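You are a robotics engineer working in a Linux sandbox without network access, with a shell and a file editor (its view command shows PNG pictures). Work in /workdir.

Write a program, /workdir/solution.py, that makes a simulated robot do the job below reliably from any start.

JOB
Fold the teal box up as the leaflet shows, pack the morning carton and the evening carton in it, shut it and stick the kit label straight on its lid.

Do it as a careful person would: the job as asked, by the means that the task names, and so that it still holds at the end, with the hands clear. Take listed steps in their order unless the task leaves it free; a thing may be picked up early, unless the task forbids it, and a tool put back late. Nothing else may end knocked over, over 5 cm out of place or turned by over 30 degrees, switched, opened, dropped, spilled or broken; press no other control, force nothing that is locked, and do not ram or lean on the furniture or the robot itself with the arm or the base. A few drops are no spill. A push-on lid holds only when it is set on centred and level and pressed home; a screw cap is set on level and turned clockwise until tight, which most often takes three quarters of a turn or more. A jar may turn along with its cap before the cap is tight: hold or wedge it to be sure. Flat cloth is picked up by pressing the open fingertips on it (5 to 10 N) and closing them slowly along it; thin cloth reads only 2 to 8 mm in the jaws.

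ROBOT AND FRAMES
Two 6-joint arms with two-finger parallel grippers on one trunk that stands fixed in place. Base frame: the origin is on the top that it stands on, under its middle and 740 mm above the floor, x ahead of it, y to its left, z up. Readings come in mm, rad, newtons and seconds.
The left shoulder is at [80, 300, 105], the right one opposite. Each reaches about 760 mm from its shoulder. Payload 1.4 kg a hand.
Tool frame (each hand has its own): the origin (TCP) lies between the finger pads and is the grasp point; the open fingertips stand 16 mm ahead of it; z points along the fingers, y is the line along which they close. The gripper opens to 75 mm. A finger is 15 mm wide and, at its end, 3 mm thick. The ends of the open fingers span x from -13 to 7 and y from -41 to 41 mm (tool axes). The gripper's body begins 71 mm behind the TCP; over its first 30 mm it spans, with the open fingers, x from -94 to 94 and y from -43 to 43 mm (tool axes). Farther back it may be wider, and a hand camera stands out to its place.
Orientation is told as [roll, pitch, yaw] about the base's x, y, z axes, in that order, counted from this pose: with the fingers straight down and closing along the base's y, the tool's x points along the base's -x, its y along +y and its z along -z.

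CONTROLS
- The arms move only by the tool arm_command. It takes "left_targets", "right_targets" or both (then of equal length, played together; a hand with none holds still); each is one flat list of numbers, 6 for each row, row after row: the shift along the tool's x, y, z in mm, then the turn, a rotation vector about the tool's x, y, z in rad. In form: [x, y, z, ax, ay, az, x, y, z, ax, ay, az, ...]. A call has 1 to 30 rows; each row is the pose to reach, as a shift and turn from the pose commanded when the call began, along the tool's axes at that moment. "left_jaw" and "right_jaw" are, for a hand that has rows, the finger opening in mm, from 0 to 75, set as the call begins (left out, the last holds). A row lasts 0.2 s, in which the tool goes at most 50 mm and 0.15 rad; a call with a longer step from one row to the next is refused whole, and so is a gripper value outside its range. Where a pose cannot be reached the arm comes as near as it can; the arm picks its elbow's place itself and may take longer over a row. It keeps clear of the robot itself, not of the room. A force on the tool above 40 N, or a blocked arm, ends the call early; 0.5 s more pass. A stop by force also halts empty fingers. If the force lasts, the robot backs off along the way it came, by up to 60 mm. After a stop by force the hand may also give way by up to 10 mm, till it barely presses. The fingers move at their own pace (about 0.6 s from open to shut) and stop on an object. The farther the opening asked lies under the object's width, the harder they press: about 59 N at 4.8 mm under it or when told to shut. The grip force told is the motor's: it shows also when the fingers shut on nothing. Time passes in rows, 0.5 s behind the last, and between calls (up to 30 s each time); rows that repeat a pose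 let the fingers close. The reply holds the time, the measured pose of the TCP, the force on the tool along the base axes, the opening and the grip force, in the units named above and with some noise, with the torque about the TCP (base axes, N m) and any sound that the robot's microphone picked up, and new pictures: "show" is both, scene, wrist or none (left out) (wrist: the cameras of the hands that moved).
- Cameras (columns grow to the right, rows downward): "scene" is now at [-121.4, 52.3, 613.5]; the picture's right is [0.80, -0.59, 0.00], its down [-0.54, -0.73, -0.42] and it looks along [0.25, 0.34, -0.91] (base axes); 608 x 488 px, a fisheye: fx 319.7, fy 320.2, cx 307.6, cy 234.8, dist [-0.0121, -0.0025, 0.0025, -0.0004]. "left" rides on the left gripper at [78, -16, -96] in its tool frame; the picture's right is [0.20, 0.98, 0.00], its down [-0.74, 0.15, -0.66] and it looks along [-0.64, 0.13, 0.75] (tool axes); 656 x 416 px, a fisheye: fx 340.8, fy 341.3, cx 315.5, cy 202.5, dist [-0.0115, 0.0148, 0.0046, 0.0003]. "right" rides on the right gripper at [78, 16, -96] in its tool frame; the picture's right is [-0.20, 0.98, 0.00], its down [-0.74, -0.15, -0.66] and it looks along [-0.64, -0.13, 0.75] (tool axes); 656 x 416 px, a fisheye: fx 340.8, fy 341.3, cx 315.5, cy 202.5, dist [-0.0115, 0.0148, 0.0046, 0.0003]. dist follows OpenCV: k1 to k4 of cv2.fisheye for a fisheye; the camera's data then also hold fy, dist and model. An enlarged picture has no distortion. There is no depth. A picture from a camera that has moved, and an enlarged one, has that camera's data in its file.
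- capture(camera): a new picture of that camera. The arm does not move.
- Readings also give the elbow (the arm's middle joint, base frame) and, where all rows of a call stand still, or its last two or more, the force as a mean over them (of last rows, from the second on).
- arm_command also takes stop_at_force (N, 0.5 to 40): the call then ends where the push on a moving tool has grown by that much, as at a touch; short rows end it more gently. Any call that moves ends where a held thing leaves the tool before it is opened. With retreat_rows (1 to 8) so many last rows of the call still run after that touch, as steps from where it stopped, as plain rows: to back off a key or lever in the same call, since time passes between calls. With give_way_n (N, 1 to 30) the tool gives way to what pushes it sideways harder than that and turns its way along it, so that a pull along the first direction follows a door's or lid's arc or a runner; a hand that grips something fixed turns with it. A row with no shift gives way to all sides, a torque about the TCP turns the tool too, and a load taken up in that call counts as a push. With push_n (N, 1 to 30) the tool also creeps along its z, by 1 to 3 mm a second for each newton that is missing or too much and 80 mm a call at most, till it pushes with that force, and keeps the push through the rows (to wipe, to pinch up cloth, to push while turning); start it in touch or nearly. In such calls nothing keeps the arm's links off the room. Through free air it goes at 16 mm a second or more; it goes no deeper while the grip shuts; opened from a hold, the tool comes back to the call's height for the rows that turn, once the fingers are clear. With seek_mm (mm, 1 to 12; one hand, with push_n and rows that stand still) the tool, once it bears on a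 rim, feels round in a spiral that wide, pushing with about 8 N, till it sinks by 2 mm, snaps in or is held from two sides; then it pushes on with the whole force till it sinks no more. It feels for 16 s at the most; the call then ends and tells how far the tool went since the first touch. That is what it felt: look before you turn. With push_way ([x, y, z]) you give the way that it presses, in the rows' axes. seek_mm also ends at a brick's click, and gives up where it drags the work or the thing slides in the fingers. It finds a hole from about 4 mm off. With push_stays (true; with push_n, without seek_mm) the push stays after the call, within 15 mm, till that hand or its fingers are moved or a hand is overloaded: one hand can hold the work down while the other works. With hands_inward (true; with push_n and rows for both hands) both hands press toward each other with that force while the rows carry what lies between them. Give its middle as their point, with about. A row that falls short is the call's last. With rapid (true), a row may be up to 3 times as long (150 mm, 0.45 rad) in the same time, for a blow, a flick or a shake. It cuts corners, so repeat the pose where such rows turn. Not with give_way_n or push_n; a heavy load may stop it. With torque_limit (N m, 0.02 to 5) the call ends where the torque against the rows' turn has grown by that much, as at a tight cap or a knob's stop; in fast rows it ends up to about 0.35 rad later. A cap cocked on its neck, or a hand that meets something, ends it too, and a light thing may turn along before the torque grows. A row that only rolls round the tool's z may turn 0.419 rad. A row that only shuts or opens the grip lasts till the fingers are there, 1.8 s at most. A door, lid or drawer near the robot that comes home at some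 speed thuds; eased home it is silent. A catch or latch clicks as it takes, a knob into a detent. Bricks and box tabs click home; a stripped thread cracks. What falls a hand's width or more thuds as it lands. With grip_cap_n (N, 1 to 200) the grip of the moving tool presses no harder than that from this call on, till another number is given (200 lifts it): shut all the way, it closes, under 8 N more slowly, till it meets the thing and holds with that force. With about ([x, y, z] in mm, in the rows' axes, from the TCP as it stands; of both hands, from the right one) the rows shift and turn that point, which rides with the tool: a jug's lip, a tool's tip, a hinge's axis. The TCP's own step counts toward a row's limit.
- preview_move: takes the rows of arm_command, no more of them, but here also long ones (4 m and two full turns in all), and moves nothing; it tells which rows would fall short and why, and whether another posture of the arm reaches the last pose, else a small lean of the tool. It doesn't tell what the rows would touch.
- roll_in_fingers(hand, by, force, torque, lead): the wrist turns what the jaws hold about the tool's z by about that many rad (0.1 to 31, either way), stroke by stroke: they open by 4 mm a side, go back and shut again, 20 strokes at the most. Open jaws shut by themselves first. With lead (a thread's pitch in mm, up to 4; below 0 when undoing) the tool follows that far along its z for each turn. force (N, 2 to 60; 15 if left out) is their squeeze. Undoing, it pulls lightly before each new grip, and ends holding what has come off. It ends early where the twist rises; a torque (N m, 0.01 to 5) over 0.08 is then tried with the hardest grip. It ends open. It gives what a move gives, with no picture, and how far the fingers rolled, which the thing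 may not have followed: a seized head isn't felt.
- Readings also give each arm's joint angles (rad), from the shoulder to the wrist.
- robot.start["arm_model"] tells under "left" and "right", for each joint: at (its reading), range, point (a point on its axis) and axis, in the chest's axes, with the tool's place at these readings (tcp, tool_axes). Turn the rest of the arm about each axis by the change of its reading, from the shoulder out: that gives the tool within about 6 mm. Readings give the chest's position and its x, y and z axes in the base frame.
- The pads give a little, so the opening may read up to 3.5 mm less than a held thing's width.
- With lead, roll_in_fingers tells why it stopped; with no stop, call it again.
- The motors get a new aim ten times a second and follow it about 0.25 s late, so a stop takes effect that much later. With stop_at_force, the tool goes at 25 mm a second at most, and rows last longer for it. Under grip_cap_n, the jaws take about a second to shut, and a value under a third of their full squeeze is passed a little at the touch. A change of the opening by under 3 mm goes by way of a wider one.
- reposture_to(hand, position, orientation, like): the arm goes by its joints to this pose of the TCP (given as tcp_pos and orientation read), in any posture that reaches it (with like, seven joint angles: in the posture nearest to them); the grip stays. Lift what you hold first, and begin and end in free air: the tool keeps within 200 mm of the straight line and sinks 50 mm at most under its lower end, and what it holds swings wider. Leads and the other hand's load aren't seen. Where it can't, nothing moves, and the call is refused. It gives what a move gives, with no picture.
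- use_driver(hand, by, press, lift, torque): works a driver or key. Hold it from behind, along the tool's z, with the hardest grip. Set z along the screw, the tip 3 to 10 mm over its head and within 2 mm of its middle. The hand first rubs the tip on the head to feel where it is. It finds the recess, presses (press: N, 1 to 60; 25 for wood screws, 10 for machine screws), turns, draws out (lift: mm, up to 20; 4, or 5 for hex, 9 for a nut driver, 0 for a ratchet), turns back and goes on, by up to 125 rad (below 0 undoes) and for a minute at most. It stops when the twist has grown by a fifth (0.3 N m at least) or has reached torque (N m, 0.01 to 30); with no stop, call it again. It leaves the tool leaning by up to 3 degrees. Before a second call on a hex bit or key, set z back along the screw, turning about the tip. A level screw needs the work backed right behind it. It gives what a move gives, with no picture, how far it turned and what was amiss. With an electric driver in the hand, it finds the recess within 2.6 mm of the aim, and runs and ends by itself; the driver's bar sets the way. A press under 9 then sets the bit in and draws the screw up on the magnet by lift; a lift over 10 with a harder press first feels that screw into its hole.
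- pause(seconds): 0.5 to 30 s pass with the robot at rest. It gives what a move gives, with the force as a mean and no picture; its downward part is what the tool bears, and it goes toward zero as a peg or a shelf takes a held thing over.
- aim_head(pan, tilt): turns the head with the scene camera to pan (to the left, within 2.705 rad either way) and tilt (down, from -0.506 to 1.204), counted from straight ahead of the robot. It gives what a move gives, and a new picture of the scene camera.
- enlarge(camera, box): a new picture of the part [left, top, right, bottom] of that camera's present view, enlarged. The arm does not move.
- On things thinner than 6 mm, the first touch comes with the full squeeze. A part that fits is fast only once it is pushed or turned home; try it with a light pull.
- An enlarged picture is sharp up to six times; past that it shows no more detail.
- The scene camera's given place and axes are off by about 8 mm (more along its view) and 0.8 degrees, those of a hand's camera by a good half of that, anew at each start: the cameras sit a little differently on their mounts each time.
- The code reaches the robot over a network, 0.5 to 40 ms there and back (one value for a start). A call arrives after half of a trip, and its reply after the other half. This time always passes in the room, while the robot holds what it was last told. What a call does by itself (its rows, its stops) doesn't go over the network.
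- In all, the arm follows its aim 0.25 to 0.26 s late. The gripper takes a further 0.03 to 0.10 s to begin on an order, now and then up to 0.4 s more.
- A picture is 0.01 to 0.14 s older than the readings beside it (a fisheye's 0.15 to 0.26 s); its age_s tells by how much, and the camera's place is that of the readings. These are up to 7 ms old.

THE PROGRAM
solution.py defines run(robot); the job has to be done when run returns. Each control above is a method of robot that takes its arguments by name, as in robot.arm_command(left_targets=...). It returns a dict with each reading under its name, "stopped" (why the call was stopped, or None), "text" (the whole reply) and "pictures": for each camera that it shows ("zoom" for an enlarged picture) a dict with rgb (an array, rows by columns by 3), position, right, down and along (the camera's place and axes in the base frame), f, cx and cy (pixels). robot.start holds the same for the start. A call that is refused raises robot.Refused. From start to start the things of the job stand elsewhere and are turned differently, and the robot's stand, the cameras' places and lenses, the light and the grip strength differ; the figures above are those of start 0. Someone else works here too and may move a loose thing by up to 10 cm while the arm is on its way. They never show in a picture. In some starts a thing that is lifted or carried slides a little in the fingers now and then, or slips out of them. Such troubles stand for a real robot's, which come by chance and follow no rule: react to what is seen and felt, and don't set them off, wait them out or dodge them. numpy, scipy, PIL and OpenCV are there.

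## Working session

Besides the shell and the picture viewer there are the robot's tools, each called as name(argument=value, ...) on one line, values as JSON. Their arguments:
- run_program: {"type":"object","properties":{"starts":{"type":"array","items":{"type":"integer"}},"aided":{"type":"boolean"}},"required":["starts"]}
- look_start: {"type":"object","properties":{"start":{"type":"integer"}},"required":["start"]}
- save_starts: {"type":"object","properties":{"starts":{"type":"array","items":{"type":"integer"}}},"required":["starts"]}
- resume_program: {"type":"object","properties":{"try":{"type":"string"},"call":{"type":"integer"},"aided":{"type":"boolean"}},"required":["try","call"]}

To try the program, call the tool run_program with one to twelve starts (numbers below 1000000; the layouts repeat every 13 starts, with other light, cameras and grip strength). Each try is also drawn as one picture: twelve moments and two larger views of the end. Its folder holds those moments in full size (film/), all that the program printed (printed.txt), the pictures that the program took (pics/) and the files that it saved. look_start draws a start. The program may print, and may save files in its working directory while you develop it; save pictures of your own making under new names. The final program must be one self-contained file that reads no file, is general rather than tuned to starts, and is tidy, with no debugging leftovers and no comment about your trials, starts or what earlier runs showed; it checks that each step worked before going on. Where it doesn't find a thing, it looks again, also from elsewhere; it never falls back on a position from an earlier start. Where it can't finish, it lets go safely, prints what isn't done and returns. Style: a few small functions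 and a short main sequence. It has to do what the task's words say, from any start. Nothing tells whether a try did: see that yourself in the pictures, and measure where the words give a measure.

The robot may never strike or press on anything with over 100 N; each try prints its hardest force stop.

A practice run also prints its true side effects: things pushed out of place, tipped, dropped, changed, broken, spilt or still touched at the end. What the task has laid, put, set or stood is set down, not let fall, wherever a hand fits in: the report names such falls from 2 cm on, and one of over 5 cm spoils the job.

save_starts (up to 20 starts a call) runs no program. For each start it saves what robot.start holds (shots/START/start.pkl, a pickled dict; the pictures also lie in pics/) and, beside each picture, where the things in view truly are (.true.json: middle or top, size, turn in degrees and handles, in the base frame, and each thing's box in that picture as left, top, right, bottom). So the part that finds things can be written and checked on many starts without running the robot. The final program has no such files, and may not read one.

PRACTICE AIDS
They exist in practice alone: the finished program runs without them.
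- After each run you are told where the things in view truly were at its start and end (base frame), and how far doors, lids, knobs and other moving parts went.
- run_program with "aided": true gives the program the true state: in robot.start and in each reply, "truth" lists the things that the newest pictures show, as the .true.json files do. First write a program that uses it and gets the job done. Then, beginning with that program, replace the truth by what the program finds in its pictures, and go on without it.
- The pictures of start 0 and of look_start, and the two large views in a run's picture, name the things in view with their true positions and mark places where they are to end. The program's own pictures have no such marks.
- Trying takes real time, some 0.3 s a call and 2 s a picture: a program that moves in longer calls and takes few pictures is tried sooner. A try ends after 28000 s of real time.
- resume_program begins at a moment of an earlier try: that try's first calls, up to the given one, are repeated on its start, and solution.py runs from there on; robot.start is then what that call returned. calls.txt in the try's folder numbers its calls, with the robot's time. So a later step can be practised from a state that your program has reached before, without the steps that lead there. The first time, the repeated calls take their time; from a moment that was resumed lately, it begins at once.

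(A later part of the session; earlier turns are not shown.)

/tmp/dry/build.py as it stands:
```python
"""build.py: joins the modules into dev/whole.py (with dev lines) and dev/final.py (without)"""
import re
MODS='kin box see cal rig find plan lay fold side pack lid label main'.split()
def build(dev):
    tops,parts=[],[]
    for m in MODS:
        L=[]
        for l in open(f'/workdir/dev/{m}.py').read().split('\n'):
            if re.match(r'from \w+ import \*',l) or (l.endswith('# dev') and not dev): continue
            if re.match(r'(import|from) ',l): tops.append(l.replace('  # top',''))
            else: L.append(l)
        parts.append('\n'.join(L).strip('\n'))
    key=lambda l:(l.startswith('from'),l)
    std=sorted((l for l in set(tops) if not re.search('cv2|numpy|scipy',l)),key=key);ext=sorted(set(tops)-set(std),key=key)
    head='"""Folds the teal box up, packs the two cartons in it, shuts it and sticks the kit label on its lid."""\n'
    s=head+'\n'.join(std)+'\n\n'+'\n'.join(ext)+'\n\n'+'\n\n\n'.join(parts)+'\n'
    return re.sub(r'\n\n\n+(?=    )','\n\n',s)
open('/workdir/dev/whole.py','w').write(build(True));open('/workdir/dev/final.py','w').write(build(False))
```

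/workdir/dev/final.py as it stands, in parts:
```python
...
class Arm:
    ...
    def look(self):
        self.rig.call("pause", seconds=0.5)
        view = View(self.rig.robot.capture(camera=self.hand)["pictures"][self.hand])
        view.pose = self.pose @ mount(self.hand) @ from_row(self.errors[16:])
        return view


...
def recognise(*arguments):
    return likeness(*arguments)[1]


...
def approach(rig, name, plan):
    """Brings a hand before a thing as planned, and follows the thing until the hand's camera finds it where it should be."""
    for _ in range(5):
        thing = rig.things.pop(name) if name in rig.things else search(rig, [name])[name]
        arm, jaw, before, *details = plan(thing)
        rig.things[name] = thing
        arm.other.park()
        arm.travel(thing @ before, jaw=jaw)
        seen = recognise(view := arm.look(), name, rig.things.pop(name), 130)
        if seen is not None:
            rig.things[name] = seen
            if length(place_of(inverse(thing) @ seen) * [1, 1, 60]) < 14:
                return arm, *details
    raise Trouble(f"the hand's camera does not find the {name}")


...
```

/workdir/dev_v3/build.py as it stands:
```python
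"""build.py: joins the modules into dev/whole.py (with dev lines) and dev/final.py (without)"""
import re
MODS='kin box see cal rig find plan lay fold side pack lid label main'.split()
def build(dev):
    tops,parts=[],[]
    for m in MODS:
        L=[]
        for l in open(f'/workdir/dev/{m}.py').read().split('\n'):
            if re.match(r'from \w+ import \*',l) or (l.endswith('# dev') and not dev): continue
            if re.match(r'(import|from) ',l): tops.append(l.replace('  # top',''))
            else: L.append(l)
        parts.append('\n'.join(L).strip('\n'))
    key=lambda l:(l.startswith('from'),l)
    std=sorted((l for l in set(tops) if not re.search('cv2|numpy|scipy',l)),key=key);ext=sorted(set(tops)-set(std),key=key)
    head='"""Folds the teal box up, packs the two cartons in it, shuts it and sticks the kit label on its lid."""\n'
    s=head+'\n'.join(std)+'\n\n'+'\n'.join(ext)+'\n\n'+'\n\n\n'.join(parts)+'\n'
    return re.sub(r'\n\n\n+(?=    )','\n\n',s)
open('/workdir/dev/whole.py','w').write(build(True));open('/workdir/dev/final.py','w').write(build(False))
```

```bash
cd /workdir/dev; grep -n "view" pack.py; python3 - <<'EOF'
import re
s=open('pack.py').read()
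s=s.replace('recognise(view := arm.look(), name','recognise(arm.look(), name')
s='\n'.join(l for l in s.split('\n') if not ('view.' in l and l.endswith('# dev')))
open('pack.py','w').write(s)
EOF
python3 build.py; cp final.py ../solution.py; python3 -c "
import ast,builtins,sys
src=open('final.py').read();t=ast.parse(src)
import final
names={n.id for n in ast.walk(t) if isinstance(n,ast.Name) and isinstance(n.ctx,ast.Load)}
stored={n.id for n in ast.walk(t) if isinstance(n,ast.Name) and isinstance(n.ctx,ast.Store)}|{a.arg for n in ast.walk(t) if isinstance(n,ast.arguments) for a in n.args+n.kwonlyargs+[x for x in (n.vararg,n.kwarg) if x]}|{n.name for n in ast.walk(t) if isinstance(n,(ast.FunctionDef,ast.ClassDef))}|{n.name for n in ast.walk(t) if isinstance(n,ast.ExceptHandler)}
print('undefined',[n for n in names-stored if not hasattr(final,n) and not hasattr(builtins,n)])
attrs={n.attr for n in ast.walk(t) if isinstance(n,ast.Attribute)}
print('unused',[n for n in stored-names-attrs if n])
print([a for a in ('note','save','skip','failed','stage','score') if a in attrs])
"; rm -rf ../dev_v4; cp -r ../dev ../dev_v4
```

```text
14:        seen = recognise(view := arm.look(), name, rig.things.pop(name), 130)
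15:        rig.note(f"hand sees {name} {view.score:.2f} {None if seen is None else place_of(inverse(thing) @ seen) * [1, 1, 57.3]}")  # dev
103:    """Brings a hand to a station in the box's frame, and again if the box is then found elsewhere or the hand had to clear the view."""
undefined []
unused ['_', 'run']
[]
```

run_program(starts=[102,95,97,92,93,99,100,103,91,94,96,98], aided=false)

```text
start 102: the program ran to its end; ended at 2023 s after 873 calls; force stops 1, the hardest at 40 N; side effects: none; picture: runs/087_start102/film.png
truly, at the start (base frame, mm): teal box middle [128.0, -96.0, 2.0], turned -88.0 degrees; morning carton middle [9.0, 159.0, 9.0], turned -96.0 degrees; teal box inside top [132.0, -96.0, 3.0], turned -88.0 degrees; evening carton middle [277.0, 137.0, 9.0], turned 154.0 degrees; kit label middle [185.0, -477.0, 75.0], turned -90.0 degrees; box leaflet middle [454.0, -314.0, 133.0], turned -103.0 degrees; teal box right lid wing middle [292.0, -188.0, 2.0], turned to 0.0 degrees (shut 90.0, open 0.0); teal box right back ear middle [212.0, -200.0, 2.0], turned to 0.0 degrees (shut 90.0, open 0.0); teal box right inner wall middle [135.0, -279.0, 2.0], turned to -0.0 degrees (shut 90.0, open 0.0); label feeder middle [225.0, -477.0, 38.0], turned -90.0 degrees; teal box right wall top middle [134.0, -247.0, 2.0], turned to -0.0 degrees (shut 90.0, open 0.0); teal box right outer wall middle [133.0, -214.0, 2.0], turned to -0.0 degrees (shut 90.0, open 0.0); teal box lid middle [288.0, -89.0, 2.0], turned to -0.0 degrees (shut 90.0, open 0.0); teal box tuck flap middle [364.0, -86.0, 2.0], turned to -0.0 degrees (shut 90.0, open 0.0); teal box back wall middle [209.0, -93.0, 2.0], turned to -0.0 degrees (shut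 90.0, open 0.0); teal box right front ear middle [53.0, -207.0, 2.0], turned to -0.0 degrees (shut 90.0, open 0.0)
truly, at the end (base frame, mm): teal box middle [235.0, 6.0, 2.0], turned -52.0 degrees; kit label middle [185.0, -477.0, 75.0], turned -90.0 degrees; box leaflet middle [454.0, -314.0, 133.0], turned -103.0 degrees; label feeder middle [225.0, -477.0, 38.0], turned -90.0 degrees; teal box right wall top middle [288.0, -61.0, 61.0], turned to 85.8 degrees (shut 90.0, open 0.0); teal box right front ear middle [262.0, -81.0, 32.0], turned to 89.4 degrees (shut 90.0, open 0.0); teal box right outer wall middle [290.0, -64.0, 31.0], turned to 89.5 degrees (shut 90.0, open 0.0); teal box right inner wall middle [286.0, -58.0, 32.0], turned to 93.5 degrees (shut 90.0, open 0.0); teal box left wall top middle [182.0, 72.0, 61.0], turned to 87.9 degrees (shut 90.0, open 0.0); teal box right lid wing middle [281.0, -52.0, 40.0], turned to 99.7 degrees (shut 90.0, open 0.0); teal box left outer wall middle [180.0, 75.0, 31.0], turned to 89.5 degrees (shut 90.0, open 0.0); teal box left lid wing middle [189.0, 64.0, 40.0], turned to 97.8 degrees (shut 90.0, open 0.0); teal box left inner wall middle [184.0, 69.0, 32.0], turned to 91.4 degrees (shut 90.0, open 0.0); teal box back wall middle [275.0, 37.0, 31.0], turned to 91.1 degrees (shut 90.0, open 0.0); teal box lid middle [235.0, 6.0, 61.0], turned to 88.3 degrees (shut 90.0, open 0.0); teal box left front ear middle [157.0, 52.0, 32.0], turned to 89.7 degrees (shut 90.0, open 0.0)
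truly, parts that move: teal box right lid wing turns from 90 (shut) to 0 (open) degrees: 0 at the start, 0 to 172 on the way, 99.7 at the end; teal box right back ear turns from 90 (shut) to 0 (open) degrees: 0 at the start, -1.3 to 149.9 on the way, 89.4 at the end; teal box right inner wall turns from 90 (shut) to 0 (open) degrees: -0 at the start, -0.1 to 98.4 on the way, 93.5 at the end; teal box right wall top turns from 90 (shut) to 0 (open) degrees: -0 at the start, -0.1 to 89.6 on the way, 85.8 at the end; teal box right outer wall turns from 90 (shut) to 0 (open) degrees: -0 at the start, -0 to 90.4 on the way, 89.5 at the end; teal box lid turns from 90 (shut) to 0 (open) degrees: -0 at the start, -4 to 91.4 on the way, 88.3 at the end; teal box tuck flap turns from 90 (shut) to 0 (open) degrees: -0 at the start, -0.3 to 113.6 on the way, 90.5 at the end; teal box back wall turns from 90 (shut) to 0 (open) degrees: -0 at the start, -0 to 125.4 on the way, 91.1 at the end
At 787 s: the left tab did not click into its slot
At 871 s: the front and the back wall do not stand upright
At 950 s: the front and the back wall do not stand upright
At 1035 s: the front and the back wall do not stand upright
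At 1176 s: the front and the back wall do not stand upright
At 1280 s: stopped in row 12 (left hand): the force on the tool passed its limit at 40 N (the reading
At 1775 s: the lid springs open
At 1815 s: the tuck flap has slipped from the fingers
At 1868 s: the tuck flap has slipped from the fingers
At 1922 s: the tuck flap has slipped from the fingers
At 1958 s: the hand has slid off the rim
At 2011 s: the tuck flap has slipped from the fingers
Stopped: the tuck flap has slipped from the fingers. Not done: shutting the box, sticking the label on.

start 95: the program ran to its end; ended at 1560 s after 664 calls; force stops 0; side effects: none; picture: runs/087_start95/film.png
truly, at the start (base frame, mm): teal box middle [133.0, -89.0, 2.0], turned -75.0 degrees; morning carton middle [34.0, 162.0, 9.0], turned -162.0 degrees; teal box inside top [137.0, -88.0, 3.0], turned -75.0 degrees; evening carton middle [225.0, 220.0, 9.0], turned -73.0 degrees; kit label middle [243.0, -424.0, 75.0], turned -94.0 degrees; label feeder middle [283.0, -427.0, 38.0], turned -94.0 degrees; teal box right lid wing middle [314.0, -143.0, 2.0], turned to 0.0 degrees (shut 90.0, open 0.0); teal box right back ear middle [238.0, -173.0, 2.0], turned to 0.0 degrees (shut 90.0, open 0.0); teal box right inner wall middle [180.0, -266.0, 2.0], turned to -0.0 degrees (shut 90.0, open 0.0); teal box right wall top middle [172.0, -235.0, 2.0], turned to -0.0 degrees (shut 90.0, open 0.0); teal box right outer wall middle [163.0, -203.0, 2.0], turned to -0.0 degrees (shut 90.0, open 0.0); teal box tuck flap middle [362.0, -29.0, 2.0], turned to -0.0 degrees (shut 90.0, open 0.0); teal box lid middle [288.0, -48.0, 2.0], turned to -0.0 degrees (shut 90.0, open 0.0); teal box left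 lid wing middle [264.0, 47.0, 2.0], turned to 0.0 degrees (shut 90.0, open 0.0); box leaflet middle [503.0, -2.0, 133.0], turned -87.0 degrees; teal box back wall middle [212.0, -68.0, 2.0], turned to -0.0 degrees (shut 90.0, open 0.0)
truly, at the end (base frame, mm): teal box middle [276.0, -10.0, 2.0], turned -78.0 degrees; kit label middle [284.0, -23.0, 60.0], turned -74.0 degrees; label feeder middle [283.0, -427.0, 38.0], turned -94.0 degrees; teal box right wall top middle [294.0, -94.0, 61.0], turned to 83.3 degrees (shut 90.0, open 0.0); teal box right outer wall middle [295.0, -97.0, 31.0], turned to 89.5 degrees (shut 90.0, open 0.0); teal box right front ear middle [262.0, -100.0, 32.0], turned to 89.6 degrees (shut 90.0, open 0.0); teal box right inner wall middle [294.0, -90.0, 33.0], turned to 96.0 degrees (shut 90.0, open 0.0); teal box right lid wing middle [296.0, -81.0, 37.0], turned to 99.8 degrees (shut 90.0, open 0.0); teal box left wall top middle [258.0, 73.0, 61.0], turned to 82.3 degrees (shut 90.0, open 0.0); teal box left outer wall middle [258.0, 76.0, 31.0], turned to 89.5 degrees (shut 90.0, open 0.0); teal box left inner wall middle [259.0, 69.0, 33.0], turned to 96.9 degrees (shut 90.0, open 0.0); teal box left lid wing middle [264.0, 63.0, 37.0], turned to 96.0 degrees (shut 90.0, open 0.0); teal box left front ear middle [226.0, 66.0, 32.0], turned to 89.4 degrees (shut 90.0, open 0.0); teal box lid middle [279.0, -10.0, 58.0], turned to 94.1 degrees (shut 90.0, open 0.0); teal box tuck flap middle [230.0, -20.0, 30.0], turned to 84.9 degrees (shut 90.0, open 0.0); teal box front wall middle [222.0, -22.0, 30.0], turned to 82.6 degrees (shut 90.0, open 0.0)
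truly, parts that move: teal box right lid wing turns from 90 (shut) to 0 (open) degrees: 0 at the start, -0.6 to 171.9 on the way, 99.8 at the end; teal box right back ear turns from 90 (shut) to 0 (open) degrees: 0 at the start, -1.7 to 155 on the way, 89.4 at the end; teal box right inner wall turns from 90 (shut) to 0 (open) degrees: -0 at the start, -0.1 to 109 on the way, 96 at the end; teal box right wall top turns from 90 (shut) to 0 (open) degrees: -0 at the start, -0.1 to 87.8 on the way, 83.3 at the end; teal box right outer wall turns from 90 (shut) to 0 (open) degrees: -0 at the start, -0 to 90.4 on the way, 89.5 at the end; teal box tuck flap turns from 90 (shut) to 0 (open) degrees: -0 at the start, -0 to 111.4 on the way, 84.9 at the end; teal box lid turns from 90 (shut) to 0 (open) degrees: -0 at the start, -4.6 to 94.3 on the way, 94.1 at the end; teal box left lid wing turns from 90 (shut) to 0 (open) degrees: 0 at the start, 0 to 166.7 on the way, 96 at the end
At 786 s: the front and the back wall do not stand upright
At 830 s: the front and the back wall do not stand upright
At 912 s: the front and the back wall do not stand upright

start 97: the program ran to its end; ended at 1301 s after 548 calls; force stops 0; side effects: none; picture: runs/087_start97/film.png
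truly, at the start (base frame, mm): teal box middle [149.0, -120.0, 2.0], turned -121.0 degrees; morning carton middle [236.0, 274.0, 9.0], turned 45.0 degrees; teal box inside top [152.0, -122.0, 3.0], turned -121.0 degrees; evening carton middle [127.0, 210.0, 9.0], turned 85.0 degrees; kit label middle [195.0, -466.0, 75.0], turned -121.0 degrees; teal box tuck flap middle [351.0, -242.0, 2.0], turned to -0.0 degrees (shut 90.0, open 0.0); teal box lid middle [286.0, -203.0, 2.0], turned to -0.0 degrees (shut 90.0, open 0.0); teal box right lid wing middle [236.0, -287.0, 2.0], turned to 0.0 degrees (shut 90.0, open 0.0); teal box left lid wing middle [337.0, -119.0, 2.0], turned to 0.0 degrees (shut 90.0, open 0.0); box leaflet middle [506.0, -97.0, 133.0], turned -88.0 degrees; teal box back wall middle [219.0, -162.0, 2.0], turned to -0.0 degrees (shut 90.0, open 0.0); label feeder middle [229.0, -486.0, 38.0], turned -121.0 degrees; teal box right back ear middle [162.0, -253.0, 2.0], turned to 0.0 degrees (shut 90.0, open 0.0); teal box left back ear middle [273.0, -69.0, 2.0], turned to 0.0 degrees (shut 90.0, open 0.0); teal box left inner wall middle [244.0, 37.0, 2.0], turned to -0.0 degrees (shut 90.0, open 0.0); teal box right outer wall middle [88.0, -221.0, 2.0], turned to -0.0 degrees (shut 90.0, open 0.0)
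truly, at the end (base frame, mm): teal box middle [263.0, -35.0, 2.0], turned -91.0 degrees; kit label middle [270.0, -55.0, 60.0], turned -88.0 degrees; label feeder middle [229.0, -486.0, 38.0], turned -121.0 degrees; teal box right wall top middle [261.0, -120.0, 60.0], turned to 91.4 degrees (shut 90.0, open 0.0); teal box right outer wall middle [261.0, -123.0, 31.0], turned to 89.5 degrees (shut 90.0, open 0.0); teal box right inner wall middle [262.0, -116.0, 32.0], turned to 87.9 degrees (shut 90.0, open 0.0); teal box right lid wing middle [263.0, -110.0, 37.0], turned to 94.0 degrees (shut 90.0, open 0.0); teal box right front ear middle [229.0, -120.0, 32.0], turned to 89.4 degrees (shut 90.0, open 0.0); box leaflet middle [506.0, -97.0, 133.0], turned -88.0 degrees; teal box left wall top middle [264.0, 50.0, 60.0], turned to 91.2 degrees (shut 90.0, open 0.0); teal box left outer wall middle [264.0, 54.0, 31.0], turned to 89.5 degrees (shut 90.0, open 0.0); teal box left inner wall middle [264.0, 46.0, 32.0], turned to 88.1 degrees (shut 90.0, open 0.0); teal box lid middle [263.0, -35.0, 58.0], turned to 91.3 degrees (shut 90.0, open 0.0); teal box left front ear middle [232.0, 51.0, 32.0], turned to 89.4 degrees (shut 90.0, open 0.0); teal box left lid wing middle [265.0, 40.0, 37.0], turned to 95.4 degrees (shut 90.0, open 0.0); teal box back wall middle [313.0, -36.0, 31.0], turned to 91.3 degrees (shut 90.0, open 0.0)
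truly, parts that move: teal box tuck flap turns from 90 (shut) to 0 (open) degrees: -0 at the start, -0.2 to 116.2 on the way, 88.1 at the end; teal box lid turns from 90 (shut) to 0 (open) degrees: -0 at the start, -2.7 to 91.4 on the way, 91.3 at the end; teal box right lid wing turns from 90 (shut) to 0 (open) degrees: 0 at the start, -0.5 to 162.4 on the way, 94 at the end; teal box left lid wing turns from 90 (shut) to 0 (open) degrees: 0 at the start, 0 to 164.2 on the way, 95.4 at the end; teal box back wall turns from 90 (shut) to 0 (open) degrees: -0 at the start, -0 to 94.3 on the way, 91.3 at the end; teal box right back ear turns from 90 (shut) to 0 (open) degrees: 0 at the start, -10.9 to 151.1 on the way, 89.5 at the end; teal box left back ear turns from 90 (shut) to 0 (open) degrees: 0 at the start, -1.9 to 152.5 on the way, 89.5 at the end; teal box left inner wall turns from 90 (shut) to 0 (open) degrees: -0 at the start, -0.1 to 96.7 on the way, 88.1 at the end
At 121 s: a pose was out of reach

start 92: the program ran to its end; ended at 1321 s after 551 calls; force stops 1, the hardest at 40 N; side effects: none; picture: runs/087_start92/film.png
truly, at the start (base frame, mm): teal box middle [199.0, -129.0, 2.0], turned 125.0 degrees; morning carton middle [187.0, -470.0, 9.0], turned 18.0 degrees; teal box inside top [196.0, -131.0, 3.0], turned 125.0 degrees; evening carton middle [65.0, -475.0, 9.0], turned 57.0 degrees; kit label middle [228.0, 170.0, 75.0], turned 94.0 degrees; teal box left inner wall middle [304.0, -279.0, 2.0], turned to -0.0 degrees (shut 90.0, open 0.0); teal box left wall top middle [285.0, -253.0, 2.0], turned to -0.0 degrees (shut 90.0, open 0.0); teal box left front ear middle [326.0, -171.0, 2.0], turned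 to -0.0 degrees (shut 90.0, open 0.0); teal box left outer wall middle [267.0, -226.0, 2.0], turned to -0.0 degrees (shut 90.0, open 0.0); teal box left back ear middle [195.0, -262.0, 2.0], turned to 0.0 degrees (shut 90.0, open 0.0); label feeder middle [188.0, 167.0, 38.0], turned 94.0 degrees; teal box front wall middle [266.0, -83.0, 2.0], turned to 0.0 degrees (shut 90.0, open 0.0); teal box left lid wing middle [124.0, -301.0, 2.0], turned to 0.0 degrees (shut 90.0, open 0.0); teal box back wall middle [133.0, -175.0, 2.0], turned to -0.0 degrees (shut 90.0, open 0.0); teal box lid middle [68.0, -220.0, 2.0], turned to -0.0 degrees (shut 90.0, open 0.0); teal box right front ear middle [203.0, 5.0, 2.0], turned to -0.0 degrees (shut 90.0, open 0.0)
truly, at the end (base frame, mm): teal box middle [246.0, -79.0, 2.0], turned -91.0 degrees; kit label middle [247.0, -101.0, 60.0], turned 89.0 degrees; teal box right wall top middle [245.0, -164.0, 61.0], turned to 83.8 degrees (shut 90.0, open 0.0); teal box right back ear middle [275.0, -164.0, 31.0], turned to 89.4 degrees (shut 90.0, open 0.0); teal box right outer wall middle [245.0, -167.0, 31.0], turned to 89.5 degrees (shut 90.0, open 0.0); teal box right inner wall middle [245.0, -160.0, 33.0], turned to 95.4 degrees (shut 90.0, open 0.0); teal box right lid wing middle [251.0, -153.0, 37.0], turned to 96.6 degrees (shut 90.0, open 0.0); teal box right front ear middle [212.0, -163.0, 32.0], turned to 89.4 degrees (shut 90.0, open 0.0); label feeder middle [188.0, 167.0, 38.0], turned 94.0 degrees; teal box lid middle [251.0, -79.0, 58.0], turned to 96.2 degrees (shut 90.0, open 0.0); teal box back wall middle [300.0, -80.0, 31.0], turned to 86.4 degrees (shut 90.0, open 0.0); teal box tuck flap middle [200.0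, -78.0, 30.0], turned to 82.6 degrees (shut 90.0, open 0.0); teal box front wall middle [191.0, -78.0, 31.0], turned to 83.1 degrees (shut 90.0, open 0.0); teal box left wall top middle [248.0, 6.0, 61.0], turned to 88.8 degrees (shut 90.0, open 0.0); teal box left outer wall middle [248.0, 10.0, 31.0], turned to 89.5 degrees (shut 90.0, open 0.0); teal box left front ear middle [215.0, 7.0, 32.0], turned to 89.4 degrees (shut 90.0, open 0.0)
truly, parts that move: teal box left inner wall turns from 90 (shut) to 0 (open) degrees: -0 at the start, -1.3 to 97.8 on the way, 90.5 at the end; teal box left wall top turns from 90 (shut) to 0 (open) degrees: -0 at the start, -1.3 to 99.5 on the way, 88.8 at the end; teal box left front ear turns from 90 (shut) to 0 (open) degrees: -0 at the start, -0 to 148.4 on the way, 89.4 at the end; teal box left outer wall turns from 90 (shut) to 0 (open) degrees: -0 at the start, -1.6 to 90.4 on the way, 89.5 at the end; teal box left back ear turns from 90 (shut) to 0 (open) degrees: 0 at the start, -1.4 to 148 on the way, 89.4 at the end; teal box front wall turns from 90 (shut) to 0 (open) degrees: 0 at the start, -0.1 to 99.5 on the way, 83.1 at the end; teal box left lid wing turns from 90 (shut) to 0 (open) degrees: 0 at the start, 0 to 167.4 on the way, 97.2 at the end; teal box back wall turns from 90 (shut) to 0 (open) degrees: -0 at the start, -0.1 to 89.1 on the way, 86.4 at the end
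At 843 s: stopped in row 4 (right hand): the force on the tool passed its limit at 40 N (the reading

start 93: the program ran to its end; ended at 1433 s after 572 calls; force stops 0; side effects: none; picture: runs/087_start93/film.png
truly, at the start (base frame, mm): teal box middle [240.0, -308.0, 2.0], turned 83.0 degrees; morning carton middle [29.0, -480.0, 9.0], turned -102.0 degrees; teal box inside top [236.0, -308.0, 3.0], turned 83.0 degrees; evening carton middle [181.0, -645.0, 9.0], turned 31.0 degrees; kit label middle [186.0, 142.0, 75.0], turned 117.0 degrees; teal box front wall middle [321.0, -318.0, 2.0], turned to -0.0 degrees (shut 90.0, open 0.0); teal box right front ear middle [332.0, -211.0, 2.0], turned to -0.0 degrees (shut 90.0, open 0.0); teal box left front ear middle [307.0, -424.0, 2.0], turned to -0.0 degrees (shut 90.0, open 0.0); teal box right outer wall middle [255.0, -191.0, 2.0], turned to -0.0 degrees (shut 90.0, open 0.0); teal box right wall top middle [259.0, -158.0, 2.0], turned to -0.0 degrees (shut 90.0, open 0.0); teal box right inner wall middle [262.0, -127.0, 2.0], turned to -0.0 degrees (shut 90.0, open 0.0); teal box left outer wall middle [226.0, -425.0, 2.0], turned to -0.0 degrees (shut 90.0, open 0.0); teal box back wall middle [160.0, -298.0, 2.0], turned to -0.0 degrees (shut 90.0, open 0.0); teal box left wall top middle [222.0, -458.0, 2.0], turned to -0.0 degrees (shut 90.0, open 0.0); teal box right back ear middle [174.0, -192.0, 2.0], turned to 0.0 degrees (shut 90.0, open 0.0); teal box left inner wall middle [218.0, -490.0, 2.0], turned to -0.0 degrees (shut 90.0, open 0.0)
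truly, at the end (base frame, mm): teal box middle [253.0, -80.0, 2.0], turned -91.0 degrees; kit label middle [259.0, -101.0, 60.0], turned 89.0 degrees; teal box right wall top middle [252.0, -165.0, 61.0], turned to 89.4 degrees (shut 90.0, open 0.0); teal box right back ear middle [284.0, -165.0, 32.0], turned to 89.4 degrees (shut 90.0, open 0.0); teal box right outer wall middle [252.0, -168.0, 31.0], turned to 89.5 degrees (shut 90.0, open 0.0); teal box right lid wing middle [261.0, -155.0, 37.0], turned to 95.7 degrees (shut 90.0, open 0.0); teal box right inner wall middle [252.0, -161.0, 32.0], turned to 89.9 degrees (shut 90.0, open 0.0); teal box right front ear middle [220.0, -164.0, 32.0], turned to 89.4 degrees (shut 90.0, open 0.0); teal box lid middle [261.0, -80.0, 58.0], turned to 98.9 degrees (shut 90.0, open 0.0); teal box back wall middle [308.0, -80.0, 31.0], turned to 83.7 degrees (shut 90.0, open 0.0); label feeder middle [150.0, 123.0, 38.0], turned 117.0 degrees; teal box tuck flap middle [208.0, -79.0, 30.0], turned to 79.6 degrees (shut 90.0, open 0.0); teal box front wall middle [198.0, -79.0, 31.0], turned to 83.5 degrees (shut 90.0, open 0.0); teal box left wall top middle [254.0, 6.0, 61.0], turned to 90.1 degrees (shut 90.0, open 0.0); teal box left outer wall middle [254.0, 9.0, 31.0], turned to 89.5 degrees (shut 90.0, open 0.0); teal box left front ear middle [222.0, 6.0, 32.0], turned to 89.4 degrees (shut 90.0, open 0.0)
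truly, parts that move: teal box front wall turns from 90 (shut) to 0 (open) degrees: -0 at the start, -0 to 99.2 on the way, 83.5 at the end; teal box right front ear turns from 90 (shut) to 0 (open) degrees: -0 at the start, -0 to 153.6 on the way, 89.4 at the end; teal box left front ear turns from 90 (shut) to 0 (open) degrees: -0 at the start, -0 to 146.5 on the way, 89.4 at the end; teal box right outer wall turns from 90 (shut) to 0 (open) degrees: -0 at the start, -2 to 90.4 on the way, 89.5 at the end; teal box right wall top turns from 90 (shut) to 0 (open) degrees: -0 at the start, -1.6 to 92.4 on the way, 89.4 at the end; teal box right inner wall turns from 90 (shut) to 0 (open) degrees: -0 at the start, -1.6 to 96.2 on the way, 89.9 at the end; teal box left outer wall turns from 90 (shut) to 0 (open) degrees: -0 at the start, -0 to 90.4 on the way, 89.5 at the end; teal box back wall turns from 90 (shut) to 0 (open) degrees: -0 at the start, -0.1 to 88.5 on the way, 83.7 at the end

start 99: the program ran to its end; ended at 1915 s after 784 calls; force stops 0; side effects: tk box on the floor; tk evening on the floor; picture: runs/087_start99/film.png
truly, at the start (base frame, mm): teal box middle [219.0, -226.0, 2.0], turned 103.0 degrees; morning carton middle [17.0, -433.0, 9.0], turned -9.0 degrees; teal box inside top [215.0, -227.0, 3.0], turned 103.0 degrees; evening carton middle [87.0, -522.0, 9.0], turned 150.0 degrees; kit label middle [242.0, 86.0, 75.0], turned 81.0 degrees; teal box left front ear middle [320.0, -312.0, 2.0], turned to -0.0 degrees (shut 90.0, open 0.0); teal box front wall middle [297.0, -208.0, 2.0], turned to 0.0 degrees (shut 90.0, open 0.0); teal box left outer wall middle [245.0, -341.0, 2.0], turned to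 -0.0 degrees (shut 90.0, open 0.0); teal box left wall top middle [253.0, -373.0, 2.0], turned to -0.0 degrees (shut 90.0, open 0.0); teal box left inner wall middle [260.0, -404.0, 2.0], turned to -0.0 degrees (shut 90.0, open 0.0); teal box right front ear middle [272.0, -103.0, 2.0], turned to -0.0 degrees (shut 90.0, open 0.0); teal box back wall middle [140.0, -244.0, 2.0], turned to -0.0 degrees (shut 90.0, open 0.0); label feeder middle [202.0, 92.0, 38.0], turned 81.0 degrees; teal box right outer wall middle [192.0, -111.0, 2.0], turned to -0.0 degrees (shut 90.0, open 0.0); teal box right wall top middle [185.0, -79.0, 2.0], turned to -0.0 degrees (shut 90.0, open 0.0); teal box left lid wing middle [84.0, -358.0, 2.0], turned to 0.0 degrees (shut 90.0, open 0.0)
truly, at the end (base frame, mm): teal box middle [429.0, -112.0, -643.0], turned -135.0 degrees; teal box inside top [428.0, -109.0, -643.0], turned -135.0 degrees; evening carton middle [524.0, -71.0, -716.0], turned -139.0 degrees; kit label middle [242.0, 86.0, 75.0], turned 81.0 degrees; label feeder middle [202.0, 92.0, 38.0], turned 81.0 degrees
truly, parts that move: teal box left front ear turns from 90 (shut) to 0 (open) degrees: -0 at the start, -0 to 139.8 on the way, 89.4 at the end; teal box front wall turns from 90 (shut) to 0 (open) degrees: 0 at the start, -0.1 to 99.4 on the way, 84.2 at the end; teal box left outer wall turns from 90 (shut) to 0 (open) degrees: -0 at the start, -2.3 to 90.4 on the way, 89.5 at the end; teal box left wall top turns from 90 (shut) to 0 (open) degrees: -0 at the start, -1.5 to 99.1 on the way, 90 at the end; teal box left inner wall turns from 90 (shut) to 0 (open) degrees: -0 at the start, -1.5 to 97.6 on the way, 89.3 at the end; teal box right front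 ear turns from 90 (shut) to 0 (open) degrees: -0 at the start, -0 to 154.3 on the way, 89.4 at the end; teal box back wall turns from 90 (shut) to 0 (open) degrees: -0 at the start, -0.1 to 89.8 on the way, 84.5 at the end; teal box right outer wall turns from 90 (shut) to 0 (open) degrees: -0 at the start, -20.3 to 90.4 on the way, 89.5 at the end
At 629 s: a pose was out of reach
At 1756 s: the tuck flap has slipped from the fingers
At 1809 s: the tuck flap has slipped from the fingers
At 1863 s: the tuck flap has slipped from the fingers
At 1899 s: the hand has slid off the rim
At 1911 s: the box does not look as it should
At 1914 s: the box does not look as it should
Stopped: the box does not look as it should. Not done: shutting the box, sticking the label on.

start 100: the program ran to its end; ended at 1305 s after 537 calls; force stops 0; side effects: none; picture: runs/087_start100/film.png
truly, at the start (base frame, mm): teal box middle [137.0, -119.0, 2.0], turned 70.0 degrees; morning carton middle [111.0, -463.0, 9.0], turned -177.0 degrees; teal box inside top [133.0, -118.0, 3.0], turned 70.0 degrees; evening carton middle [230.0, -484.0, 9.0], turned 8.0 degrees; kit label middle [239.0, 150.0, 75.0], turned 51.0 degrees; label feeder middle [207.0, 176.0, 38.0], turned 51.0 degrees; teal box left front ear middle [175.0, -247.0, 2.0], turned to -0.0 degrees (shut 90.0, open 0.0); teal box front wall middle [213.0, -146.0, 2.0], turned to 0.0 degrees (shut 90.0, open 0.0); teal box right front ear middle [248.0, -45.0, 2.0], turned to -0.0 degrees (shut 90.0, open 0.0); teal box left outer wall middle [97.0, -230.0, 2.0], turned to -0.0 degrees (shut 90.0, open 0.0); teal box right inner wall middle [199.0, 53.0, 2.0], turned to -0.0 degrees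 (shut 90.0, open 0.0); teal box left wall top middle [86.0, -261.0, 2.0], turned to -0.0 degrees (shut 90.0, open 0.0); teal box left inner wall middle [75.0, -291.0, 2.0], turned to -0.0 degrees (shut 90.0, open 0.0); teal box right wall top middle [188.0, 23.0, 2.0], turned to -0.0 degrees (shut 90.0, open 0.0); teal box right outer wall middle [177.0, -8.0, 2.0], turned to -0.0 degrees (shut 90.0, open 0.0); teal box left back ear middle [26.0, -193.0, 2.0], turned to 0.0 degrees (shut 90.0, open 0.0)
truly, at the end (base frame, mm): teal box middle [242.0, -53.0, 2.0], turned -87.0 degrees; kit label middle [241.0, -74.0, 60.0], turned 92.0 degrees; label feeder middle [207.0, 176.0, 38.0], turned 51.0 degrees; teal box right wall top middle [246.0, -138.0, 61.0], turned to 85.2 degrees (shut 90.0, open 0.0); teal box right outer wall middle [246.0, -141.0, 31.0], turned to 89.5 degrees (shut 90.0, open 0.0); teal box right inner wall middle [246.0, -134.0, 32.0], turned to 94.1 degrees (shut 90.0, open 0.0); teal box right lid wing middle [247.0, -127.0, 37.0], turned to 96.4 degrees (shut 90.0, open 0.0); teal box right front ear middle [214.0, -139.0, 32.0], turned to 89.4 degrees (shut 90.0, open 0.0); teal box lid middle [242.0, -53.0, 58.0], turned to 91.3 degrees (shut 90.0, open 0.0); teal box back wall middle [293.0, -50.0, 31.0], turned to 91.3 degrees (shut 90.0, open 0.0); teal box left wall top middle [238.0, 33.0, 61.0], turned to 89.9 degrees (shut 90.0, open 0.0); teal box tuck flap middle [193.0, -55.0, 30.0], turned to 88.0 degrees (shut 90.0, open 0.0); teal box front wall middle [187.0, -55.0, 31.0], turned to 83.5 degrees (shut 90.0, open 0.0); teal box left outer wall middle [238.0, 36.0, 31.0], turned to 89.5 degrees (shut 90.0, open 0.0);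 teal box left front ear middle [206.0, 31.0, 32.0], turned to 89.4 degrees (shut 90.0, open 0.0)
truly, parts that move: teal box left front ear turns from 90 (shut) to 0 (open) degrees: -0 at the start, -0 to 150.6 on the way, 89.4 at the end; teal box front wall turns from 90 (shut) to 0 (open) degrees: 0 at the start, -0.1 to 99.5 on the way, 83.5 at the end; teal box right front ear turns from 90 (shut) to 0 (open) degrees: -0 at the start, -0 to 152.6 on the way, 89.4 at the end; teal box left outer wall turns from 90 (shut) to 0 (open) degrees: -0 at the start, -0 to 90.4 on the way, 89.5 at the end; teal box right inner wall turns from 90 (shut) to 0 (open) degrees: -0 at the start, -1.7 to 107.1 on the way, 94.1 at the end; teal box left wall top turns from 90 (shut) to 0 (open) degrees: -0 at the start, -0 to 99.5 on the way, 89.9 at the end; teal box left inner wall turns from 90 (shut) to 0 (open) degrees: -0 at the start, -0 to 95.4 on the way, 89.4 at the end; teal box right wall top turns from 90 (shut) to 0 (open) degrees: -0 at the start, -1.7 to 93.4 on the way, 85.2 at the end
At 857 s: the right hand is blocked

start 103: the program ran to its end; ended at 1370 s after 557 calls; force stops 0; side effects: none; picture: runs/087_start103/film.png
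truly, at the start (base frame, mm): teal box middle [167.0, 159.0, 2.0], turned 84.0 degrees; morning carton middle [244.0, -248.0, 9.0], turned 177.0 degrees; teal box inside top [163.0, 159.0, 3.0], turned 84.0 degrees; evening carton middle [140.0, -160.0, 9.0], turned -37.0 degrees; kit label middle [170.0, 506.0, 75.0], turned 116.0 degrees; teal box right front ear middle [257.0, 258.0, 2.0], turned to -0.0 degrees (shut 90.0, open 0.0); teal box front wall middle [247.0, 151.0, 2.0], turned to 0.0 degrees (shut 90.0, open 0.0); teal box right wall top middle [182.0, 309.0, 2.0], turned to -0.0 degrees (shut 90.0, open 0.0); teal box right inner wall middle [185.0, 341.0, 2.0], turned to -0.0 degrees (shut 90.0, open 0.0); teal box right outer wall middle [179.0, 276.0, 2.0], turned to -0.0 degrees (shut 90.0, open 0.0); teal box left front ear middle [236.0, 44.0, 2.0], turned to -0.0 degrees (shut 90.0, open 0.0); teal box right back ear middle [99.0, 274.0, 2.0], turned to 0.0 degrees (shut 90.0, open 0.0); label feeder middle [134.0, 488.0, 38.0], turned 116.0 degrees; teal box back wall middle [86.0, 167.0, 2.0], turned to -0.0 degrees (shut 90.0, open 0.0); teal box left outer wall middle [155.0, 42.0, 2.0], turned to -0.0 degrees (shut 90.0, open 0.0); teal box left inner wall middle [149.0, -23.0, 2.0], turned to -0.0 degrees (shut 90.0, open 0.0)
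truly, at the end (base frame, mm): teal box middle [249.0, 47.0, 2.0], turned -81.0 degrees; kit label middle [254.0, 25.0, 60.0], turned -80.0 degrees; label feeder middle [134.0, 488.0, 38.0], turned 116.0 degrees; teal box left wall top middle [236.0, 131.0, 61.0], turned to 88.4 degrees (shut 90.0, open 0.0); teal box left inner wall middle [237.0, 127.0, 32.0], turned to 90.9 degrees (shut 90.0, open 0.0); teal box back wall middle [301.0, 55.0, 31.0], turned to 88.8 degrees (shut 90.0, open 0.0); teal box lid middle [252.0, 47.0, 58.0], turned to 93.8 degrees (shut 90.0, open 0.0); teal box right wall top middle [263.0, -37.0, 61.0], turned to 89.0 degrees (shut 90.0, open 0.0); teal box right outer wall middle [263.0, -41.0, 31.0], turned to 89.5 degrees (shut 90.0, open 0.0); teal box right front ear middle [231.0, -42.0, 32.0], turned to 89.4 degrees (shut 90.0, open 0.0); teal box right inner wall middle [262.0, -34.0, 32.0], turned to 90.3 degrees (shut 90.0, open 0.0); teal box right lid wing middle [265.0, -26.0, 37.0], turned to 96.7 degrees (shut 90.0, open 0.0); teal box tuck flap middle [202.0, 39.0, 30.0], turned to 85.3 degrees (shut 90.0, open 0.0); teal box front wall middle [195.0, 38.0, 31.0], turned to 83.4 degrees (shut 90.0, open 0.0); red tray middle [100.0, -690.0, 18.0], turned 90.0 degrees
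truly, parts that move: teal box right front ear turns from 90 (shut) to 0 (open) degrees: -0 at the start, -0 to 149.3 on the way, 89.4 at the end; teal box front wall turns from 90 (shut) to 0 (open) degrees: 0 at the start, -0.1 to 100.6 on the way, 83.4 at the end; teal box right wall top turns from 90 (shut) to 0 (open) degrees: -0 at the start, -0 to 99.4 on the way, 89 at the end; teal box right inner wall turns from 90 (shut) to 0 (open) degrees: -0 at the start, -0 to 97.9 on the way, 90.3 at the end; teal box right outer wall turns from 90 (shut) to 0 (open) degrees: -0 at the start, -0.2 to 90.4 on the way, 89.5 at the end; teal box left front ear turns from 90 (shut) to 0 (open) degrees: -0 at the start, -0 to 153.6 on the way, 89.4 at the end; teal box right back ear turns from 90 (shut) to 0 (open) degrees: 0 at the start, -2.5 to 151.9 on the way, 89.4 at the end; teal box back wall turns from 90 (shut) to 0 (open) degrees: -0 at the start, -0.1 to 92.5 on the way, 88.8 at the end

start 91: the program ran to its end; ended at 1169 s after 502 calls; force stops 0; side effects: none; picture: runs/087_start91/film.png
truly, at the start (base frame, mm): teal box middle [231.0, 252.0, 2.0], turned 76.0 degrees; morning carton middle [290.0, -126.0, 9.0], turned 3.0 degrees; teal box inside top [227.0, 253.0, 3.0], turned 76.0 degrees; evening carton middle [86.0, -130.0, 9.0], turned -33.0 degrees; kit label middle [52.0, 531.0, 75.0], turned 52.0 degrees; teal box right front ear middle [335.0, 337.0, 2.0], turned to -0.0 degrees (shut 90.0, open 0.0); teal box front wall middle [310.0, 233.0, 2.0], turned to 0.0 degrees (shut 90.0, open 0.0); teal box right outer wall middle [260.0, 367.0, 2.0], turned to -0.0 degrees (shut 90.0, open 0.0); teal box right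 wall top middle [268.0, 399.0, 2.0], turned to -0.0 degrees (shut 90.0, open 0.0); teal box right inner wall middle [276.0, 430.0, 2.0], turned to -0.0 degrees (shut 90.0, open 0.0); teal box left front ear middle [282.0, 129.0, 2.0], turned to -0.0 degrees (shut 90.0, open 0.0); teal box right back ear middle [180.0, 376.0, 2.0], turned to 0.0 degrees (shut 90.0, open 0.0); teal box back wall middle [153.0, 272.0, 2.0], turned to -0.0 degrees (shut 90.0, open 0.0); teal box left outer wall middle [203.0, 138.0, 2.0], turned to -0.0 degrees (shut 90.0, open 0.0); teal box left wall top middle [194.0, 106.0, 2.0], turned to -0.0 degrees (shut 90.0, open 0.0); teal box left back ear middle [128.0, 168.0, 2.0], turned to 0.0 degrees (shut 90.0, open 0.0)
truly, at the end (base frame, mm): teal box middle [269.0, 91.0, 2.0], turned -81.0 degrees; kit label middle [271.0, 63.0, 60.0], turned -79.0 degrees; teal box left wall top middle [255.0, 175.0, 61.0], turned to 82.3 degrees (shut 90.0, open 0.0); teal box left outer wall middle [255.0, 178.0, 31.0], turned to 89.6 degrees (shut 90.0, open 0.0); teal box left inner wall middle [256.0, 171.0, 33.0], turned to 96.9 degrees (shut 90.0, open 0.0); teal box left lid wing middle [258.0, 164.0, 37.0], turned to 98.3 degrees (shut 90.0, open 0.0); teal box lid middle [269.0, 91.0, 58.0], turned to 91.3 degrees (shut 90.0, open 0.0); teal box back wall middle [319.0, 99.0, 31.0], turned to 91.3 degrees (shut 90.0, open 0.0); teal box tuck flap middle [221.0, 83.0, 30.0], turned to 88.0 degrees (shut 90.0, open 0.0); red tray middle [150.0, -640.0, 18.0], turned 90.0 degrees; teal box front wall middle [214.0, 82.0, 30.0], turned to 82.5 degrees (shut 90.0, open 0.0); label feeder middle [21.0, 555.0, 38.0], turned 52.0 degrees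; teal box right wall top middle [283.0, 7.0, 61.0], turned to 81.4 degrees (shut 90.0, open 0.0); teal box right lid wing middle [282.0, 17.0, 37.0], turned to 96.5 degrees (shut 90.0, open 0.0); teal box right inner wall middle [282.0, 11.0, 33.0], turned to 97.8 degrees (shut 90.0, open 0.0); teal box right outer wall middle [284.0, 4.0, 31.0], turned to 89.6 degrees (shut 90.0, open 0.0)
truly, parts that move: teal box right front ear turns from 90 (shut) to 0 (open) degrees: -0 at the start, -0 to 147.8 on the way, 89.4 at the end; teal box front wall turns from 90 (shut) to 0 (open) degrees: 0 at the start, -0.1 to 100.9 on the way, 82.5 at the end; teal box right outer wall turns from 90 (shut) to 0 (open) degrees: -0 at the start, -0.9 to 90.4 on the way, 89.6 at the end; teal box right wall top turns from 90 (shut) to 0 (open) degrees: -0 at the start, -3.3 to 99.2 on the way, 81.4 at the end; teal box right inner wall turns from 90 (shut) to 0 (open) degrees: -0 at the start, -3.6 to 107 on the way, 97.8 at the end; teal box left front ear turns from 90 (shut) to 0 (open) degrees: -0 at the start, -0 to 153.8 on the way, 89.8 at the end; teal box right back ear turns from 90 (shut) to 0 (open) degrees: 0 at the start, -1.7 to 151.1 on the way, 89.5 at the end; teal box back wall turns from 90 (shut) to 0 (open) degrees: -0 at the start, -0.2 to 92.7 on the way, 91.3 at the end

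start 94: the program ran to its end; ended at 1375 s after 564 calls; force stops 0; side effects: none; picture: runs/087_start94/film.png
truly, at the start (base frame, mm): teal box middle [187.0, 137.0, 2.0], turned 58.0 degrees; morning carton middle [224.0, -156.0, 9.0], turned -128.0 degrees; teal box inside top [184.0, 139.0, 3.0], turned 58.0 degrees; evening carton middle [43.0, -148.0, 9.0], turned 5.0 degrees; kit label middle [146.0, 476.0, 75.0], turned 88.0 degrees; teal box right inner wall middle [284.0, 292.0, 2.0], turned to -0.0 degrees (shut 90.0, open 0.0); teal box right wall top middle [267.0, 265.0, 2.0], turned to -0.0 degrees (shut 90.0, open 0.0); teal box right front ear middle [312.0, 186.0, 2.0], turned to -0.0 degrees (shut 90.0, open 0.0); teal box right outer wall middle [250.0, 237.0, 2.0], turned to -0.0 degrees (shut 90.0, open 0.0); teal box right back ear middle [177.0, 270.0, 2.0], turned to 0.0 degrees (shut 90.0, open 0.0); teal box front wall middle [255.0, 94.0, 2.0], turned to 0.0 degrees (shut 90.0, open 0.0); teal box right lid wing middle [103.0, 306.0, 2.0], turned to 0.0 degrees (shut 90.0, open 0.0); teal box back wall middle [118.0, 180.0, 2.0], turned to -0.0 degrees (shut 90.0, open 0.0); label feeder middle [106.0, 478.0, 38.0], turned 88.0 degrees; teal box left front ear middle [197.0, 4.0, 2.0], turned to -0.0 degrees (shut 90.0, open 0.0); teal box lid middle [51.0, 222.0, 2.0], turned to -0.0 degrees (shut 90.0, open 0.0)
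truly, at the end (base frame, mm): teal box middle [251.0, 49.0, 2.0], turned -94.0 degrees; kit label middle [249.0, 29.0, 60.0], turned -92.0 degrees; label feeder middle [106.0, 478.0, 38.0], turned 88.0 degrees; teal box left wall top middle [258.0, 134.0, 60.0], turned to 92.8 degrees (shut 90.0, open 0.0); teal box left inner wall middle [257.0, 130.0, 32.0], turned to 86.5 degrees (shut 90.0, open 0.0); teal box left lid wing middle [258.0, 122.0, 37.0], turned to 98.8 degrees (shut 90.0, open 0.0); teal box lid middle [252.0, 49.0, 58.0], turned to 91.3 degrees (shut 90.0, open 0.0); teal box right wall top middle [245.0, -36.0, 60.0], turned to 92.5 degrees (shut 90.0, open 0.0); teal box back wall middle [302.0, 45.0, 31.0], turned to 91.3 degrees (shut 90.0, open 0.0); teal box right outer wall middle [245.0, -39.0, 31.0], turned to 89.5 degrees (shut 90.0, open 0.0); teal box tuck flap middle [203.0, 52.0, 30.0], turned to 88.1 degrees (shut 90.0, open 0.0); teal box front wall middle [197.0, 53.0, 31.0], turned to 84.4 degrees (shut 90.0, open 0.0); teal box right inner wall middle [245.0, -32.0, 32.0], turned to 86.8 degrees (shut 90.0, open 0.0); teal box right lid wing middle [247.0, -25.0, 37.0], turned to 97.2 degrees (shut 90.0, open 0.0); teal box right front ear middle [213.0, -34.0, 32.0], turned to 89.4 degrees (shut 90.0, open 0.0); red tray middle [100.0, -690.0, 18.0], turned 90.0 degrees
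truly, parts that move: teal box right inner wall turns from 90 (shut) to 0 (open) degrees: -0 at the start, -1.7 to 93.7 on the way, 86.8 at the end; teal box right wall top turns from 90 (shut) to 0 (open) degrees: -0 at the start, -2 to 99.4 on the way, 92.5 at the end; teal box right front ear turns from 90 (shut) to 0 (open) degrees: -0 at the start, -0 to 145.1 on the way, 89.4 at the end; teal box right outer wall turns from 90 (shut) to 0 (open) degrees: -0 at the start, -1.6 to 90.4 on the way, 89.5 at the end; teal box right back ear turns from 90 (shut) to 0 (open) degrees: 0 at the start, -1.2 to 150.5 on the way, 89.5 at the end; teal box front wall turns from 90 (shut) to 0 (open) degrees: 0 at the start, 0 to 100.4 on the way, 84.4 at the end; teal box right lid wing turns from 90 (shut) to 0 (open) degrees: 0 at the start, -1.4 to 166.8 on the way, 97.2 at the end; teal box back wall turns from 90 (shut) to 0 (open) degrees: -0 at the start, -0.2 to 91.3 on the way, 91.3 at the end
At 197 s: a pose was out of reach
At 765 s: the front and the back wall do not stand upright

start 96: the program ran to its end; ended at 1313 s after 553 calls; force stops 0; side effects: none; picture: runs/087_start96/film.png
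truly, at the start (base frame, mm): teal box middle [173.0, 134.0, 2.0], turned 104.0 degrees; morning carton middle [195.0, -190.0, 9.0], turned 50.0 degrees; teal box inside top [169.0, 133.0, 3.0], turned 104.0 degrees; evening carton middle [31.0, -116.0, 9.0], turned -81.0 degrees; kit label middle [139.0, 497.0, 75.0], turned 99.0 degrees; teal box right front ear middle [223.0, 257.0, 2.0], turned to -0.0 degrees (shut 90.0, open 0.0); teal box front wall middle [251.0, 154.0, 2.0], turned to 0.0 degrees (shut 90.0, open 0.0); teal box right outer wall middle [144.0, 248.0, 2.0], turned to -0.0 degrees (shut 90.0, open 0.0); teal box right wall top middle [136.0, 280.0, 2.0], turned to -0.0 degrees (shut 90.0, open 0.0); teal box right inner wall middle [128.0, 311.0, 2.0], turned to -0.0 degrees (shut 90.0, open 0.0); teal box left front ear middle [276.0, 49.0, 2.0], turned to -0.0 degrees (shut 90.0, open 0.0); teal box left inner wall middle [217.0, -43.0, 2.0], turned to -0.0 degrees (shut 90.0, open 0.0); teal box right back ear middle [69.0, 219.0, 2.0], turned to 0.0 degrees (shut 90.0, open 0.0); teal box left outer wall middle [201.0, 19.0, 2.0], turned to -0.0 degrees (shut 90.0, open 0.0); teal box left wall top middle [209.0, -12.0, 2.0], turned to -0.0 degrees (shut 90.0, open 0.0); label feeder middle [99.0, 490.0, 38.0], turned 99.0 degrees
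truly, at the end (base frame, mm): teal box middle [280.0, 63.0, 2.0], turned -86.0 degrees; kit label middle [288.0, 45.0, 60.0], turned -83.0 degrees; teal box left wall top middle [274.0, 149.0, 60.0], turned to 91.5 degrees (shut 90.0, open 0.0); label feeder middle [99.0, 490.0, 38.0], turned 99.0 degrees; teal box left inner wall middle [274.0, 145.0, 32.0], turned to 87.8 degrees (shut 90.0, open 0.0); teal box lid middle [286.0, 64.0, 58.0], turned to 97.4 degrees (shut 90.0, open 0.0); teal box back wall middle [334.0, 67.0, 31.0], turned to 85.3 degrees (shut 90.0, open 0.0); teal box tuck flap middle [234.0, 60.0, 30.0], turned to 81.3 degrees (shut 90.0, open 0.0); teal box front wall middle [225.0, 60.0, 31.0], turned to 83.9 degrees (shut 90.0, open 0.0); teal box right wall top middle [286.0, -22.0, 61.0], turned to 90.5 degrees (shut 90.0, open 0.0); teal box right outer wall middle [286.0, -25.0, 31.0], turned to 89.5 degrees (shut 90.0, open 0.0); teal box right back ear middle [317.0, -19.0, 31.0], turned to 89.4 degrees (shut 90.0, open 0.0); teal box right front ear middle [254.0, -24.0, 32.0], turned to 89.4 degrees (shut 90.0, open 0.0); teal box right inner wall middle [285.0, -18.0, 32.0], turned to 88.8 degrees (shut 90.0, open 0.0); teal box right lid wing middle [292.0, -11.0, 37.0], turned to 95.7 degrees (shut 90.0, open 0.0); red tray middle [100.0, -690.0, 18.0], turned 90.0 degrees
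truly, parts that move: teal box right front ear turns from 90 (shut) to 0 (open) degrees: -0 at the start, -0 to 144.6 on the way, 89.4 at the end; teal box front wall turns from 90 (shut) to 0 (open) degrees: 0 at the start, -0.2 to 100.7 on the way, 83.9 at the end; teal box right outer wall turns from 90 (shut) to 0 (open) degrees: -0 at the start, -0.2 to 90.4 on the way, 89.5 at the end; teal box right wall top turns from 90 (shut) to 0 (open) degrees: -0 at the start, -0.2 to 99.5 on the way, 90.5 at the end; teal box right inner wall turns from 90 (shut) to 0 (open) degrees: -0 at the start, -0.2 to 96.7 on the way, 88.8 at the end; teal box left front ear turns from 90 (shut) to 0 (open) degrees: -0 at the start, -0 to 153.9 on the way, 89.4 at the end; teal box left inner wall turns from 90 (shut) to 0 (open) degrees: -0 at the start, -2.6 to 98.4 on the way, 87.8 at the end; teal box right back ear turns from 90 (shut) to 0 (open) degrees: 0 at the start, -1.4 to 149.4 on the way, 89.4 at the end
At 226 s: a pose was out of reach
At 1128 s: the hand has slid off the rim

start 98: the program ran to its end; ended at 1522 s after 668 calls; force stops 0; side effects: none; picture: runs/087_start98/film.png
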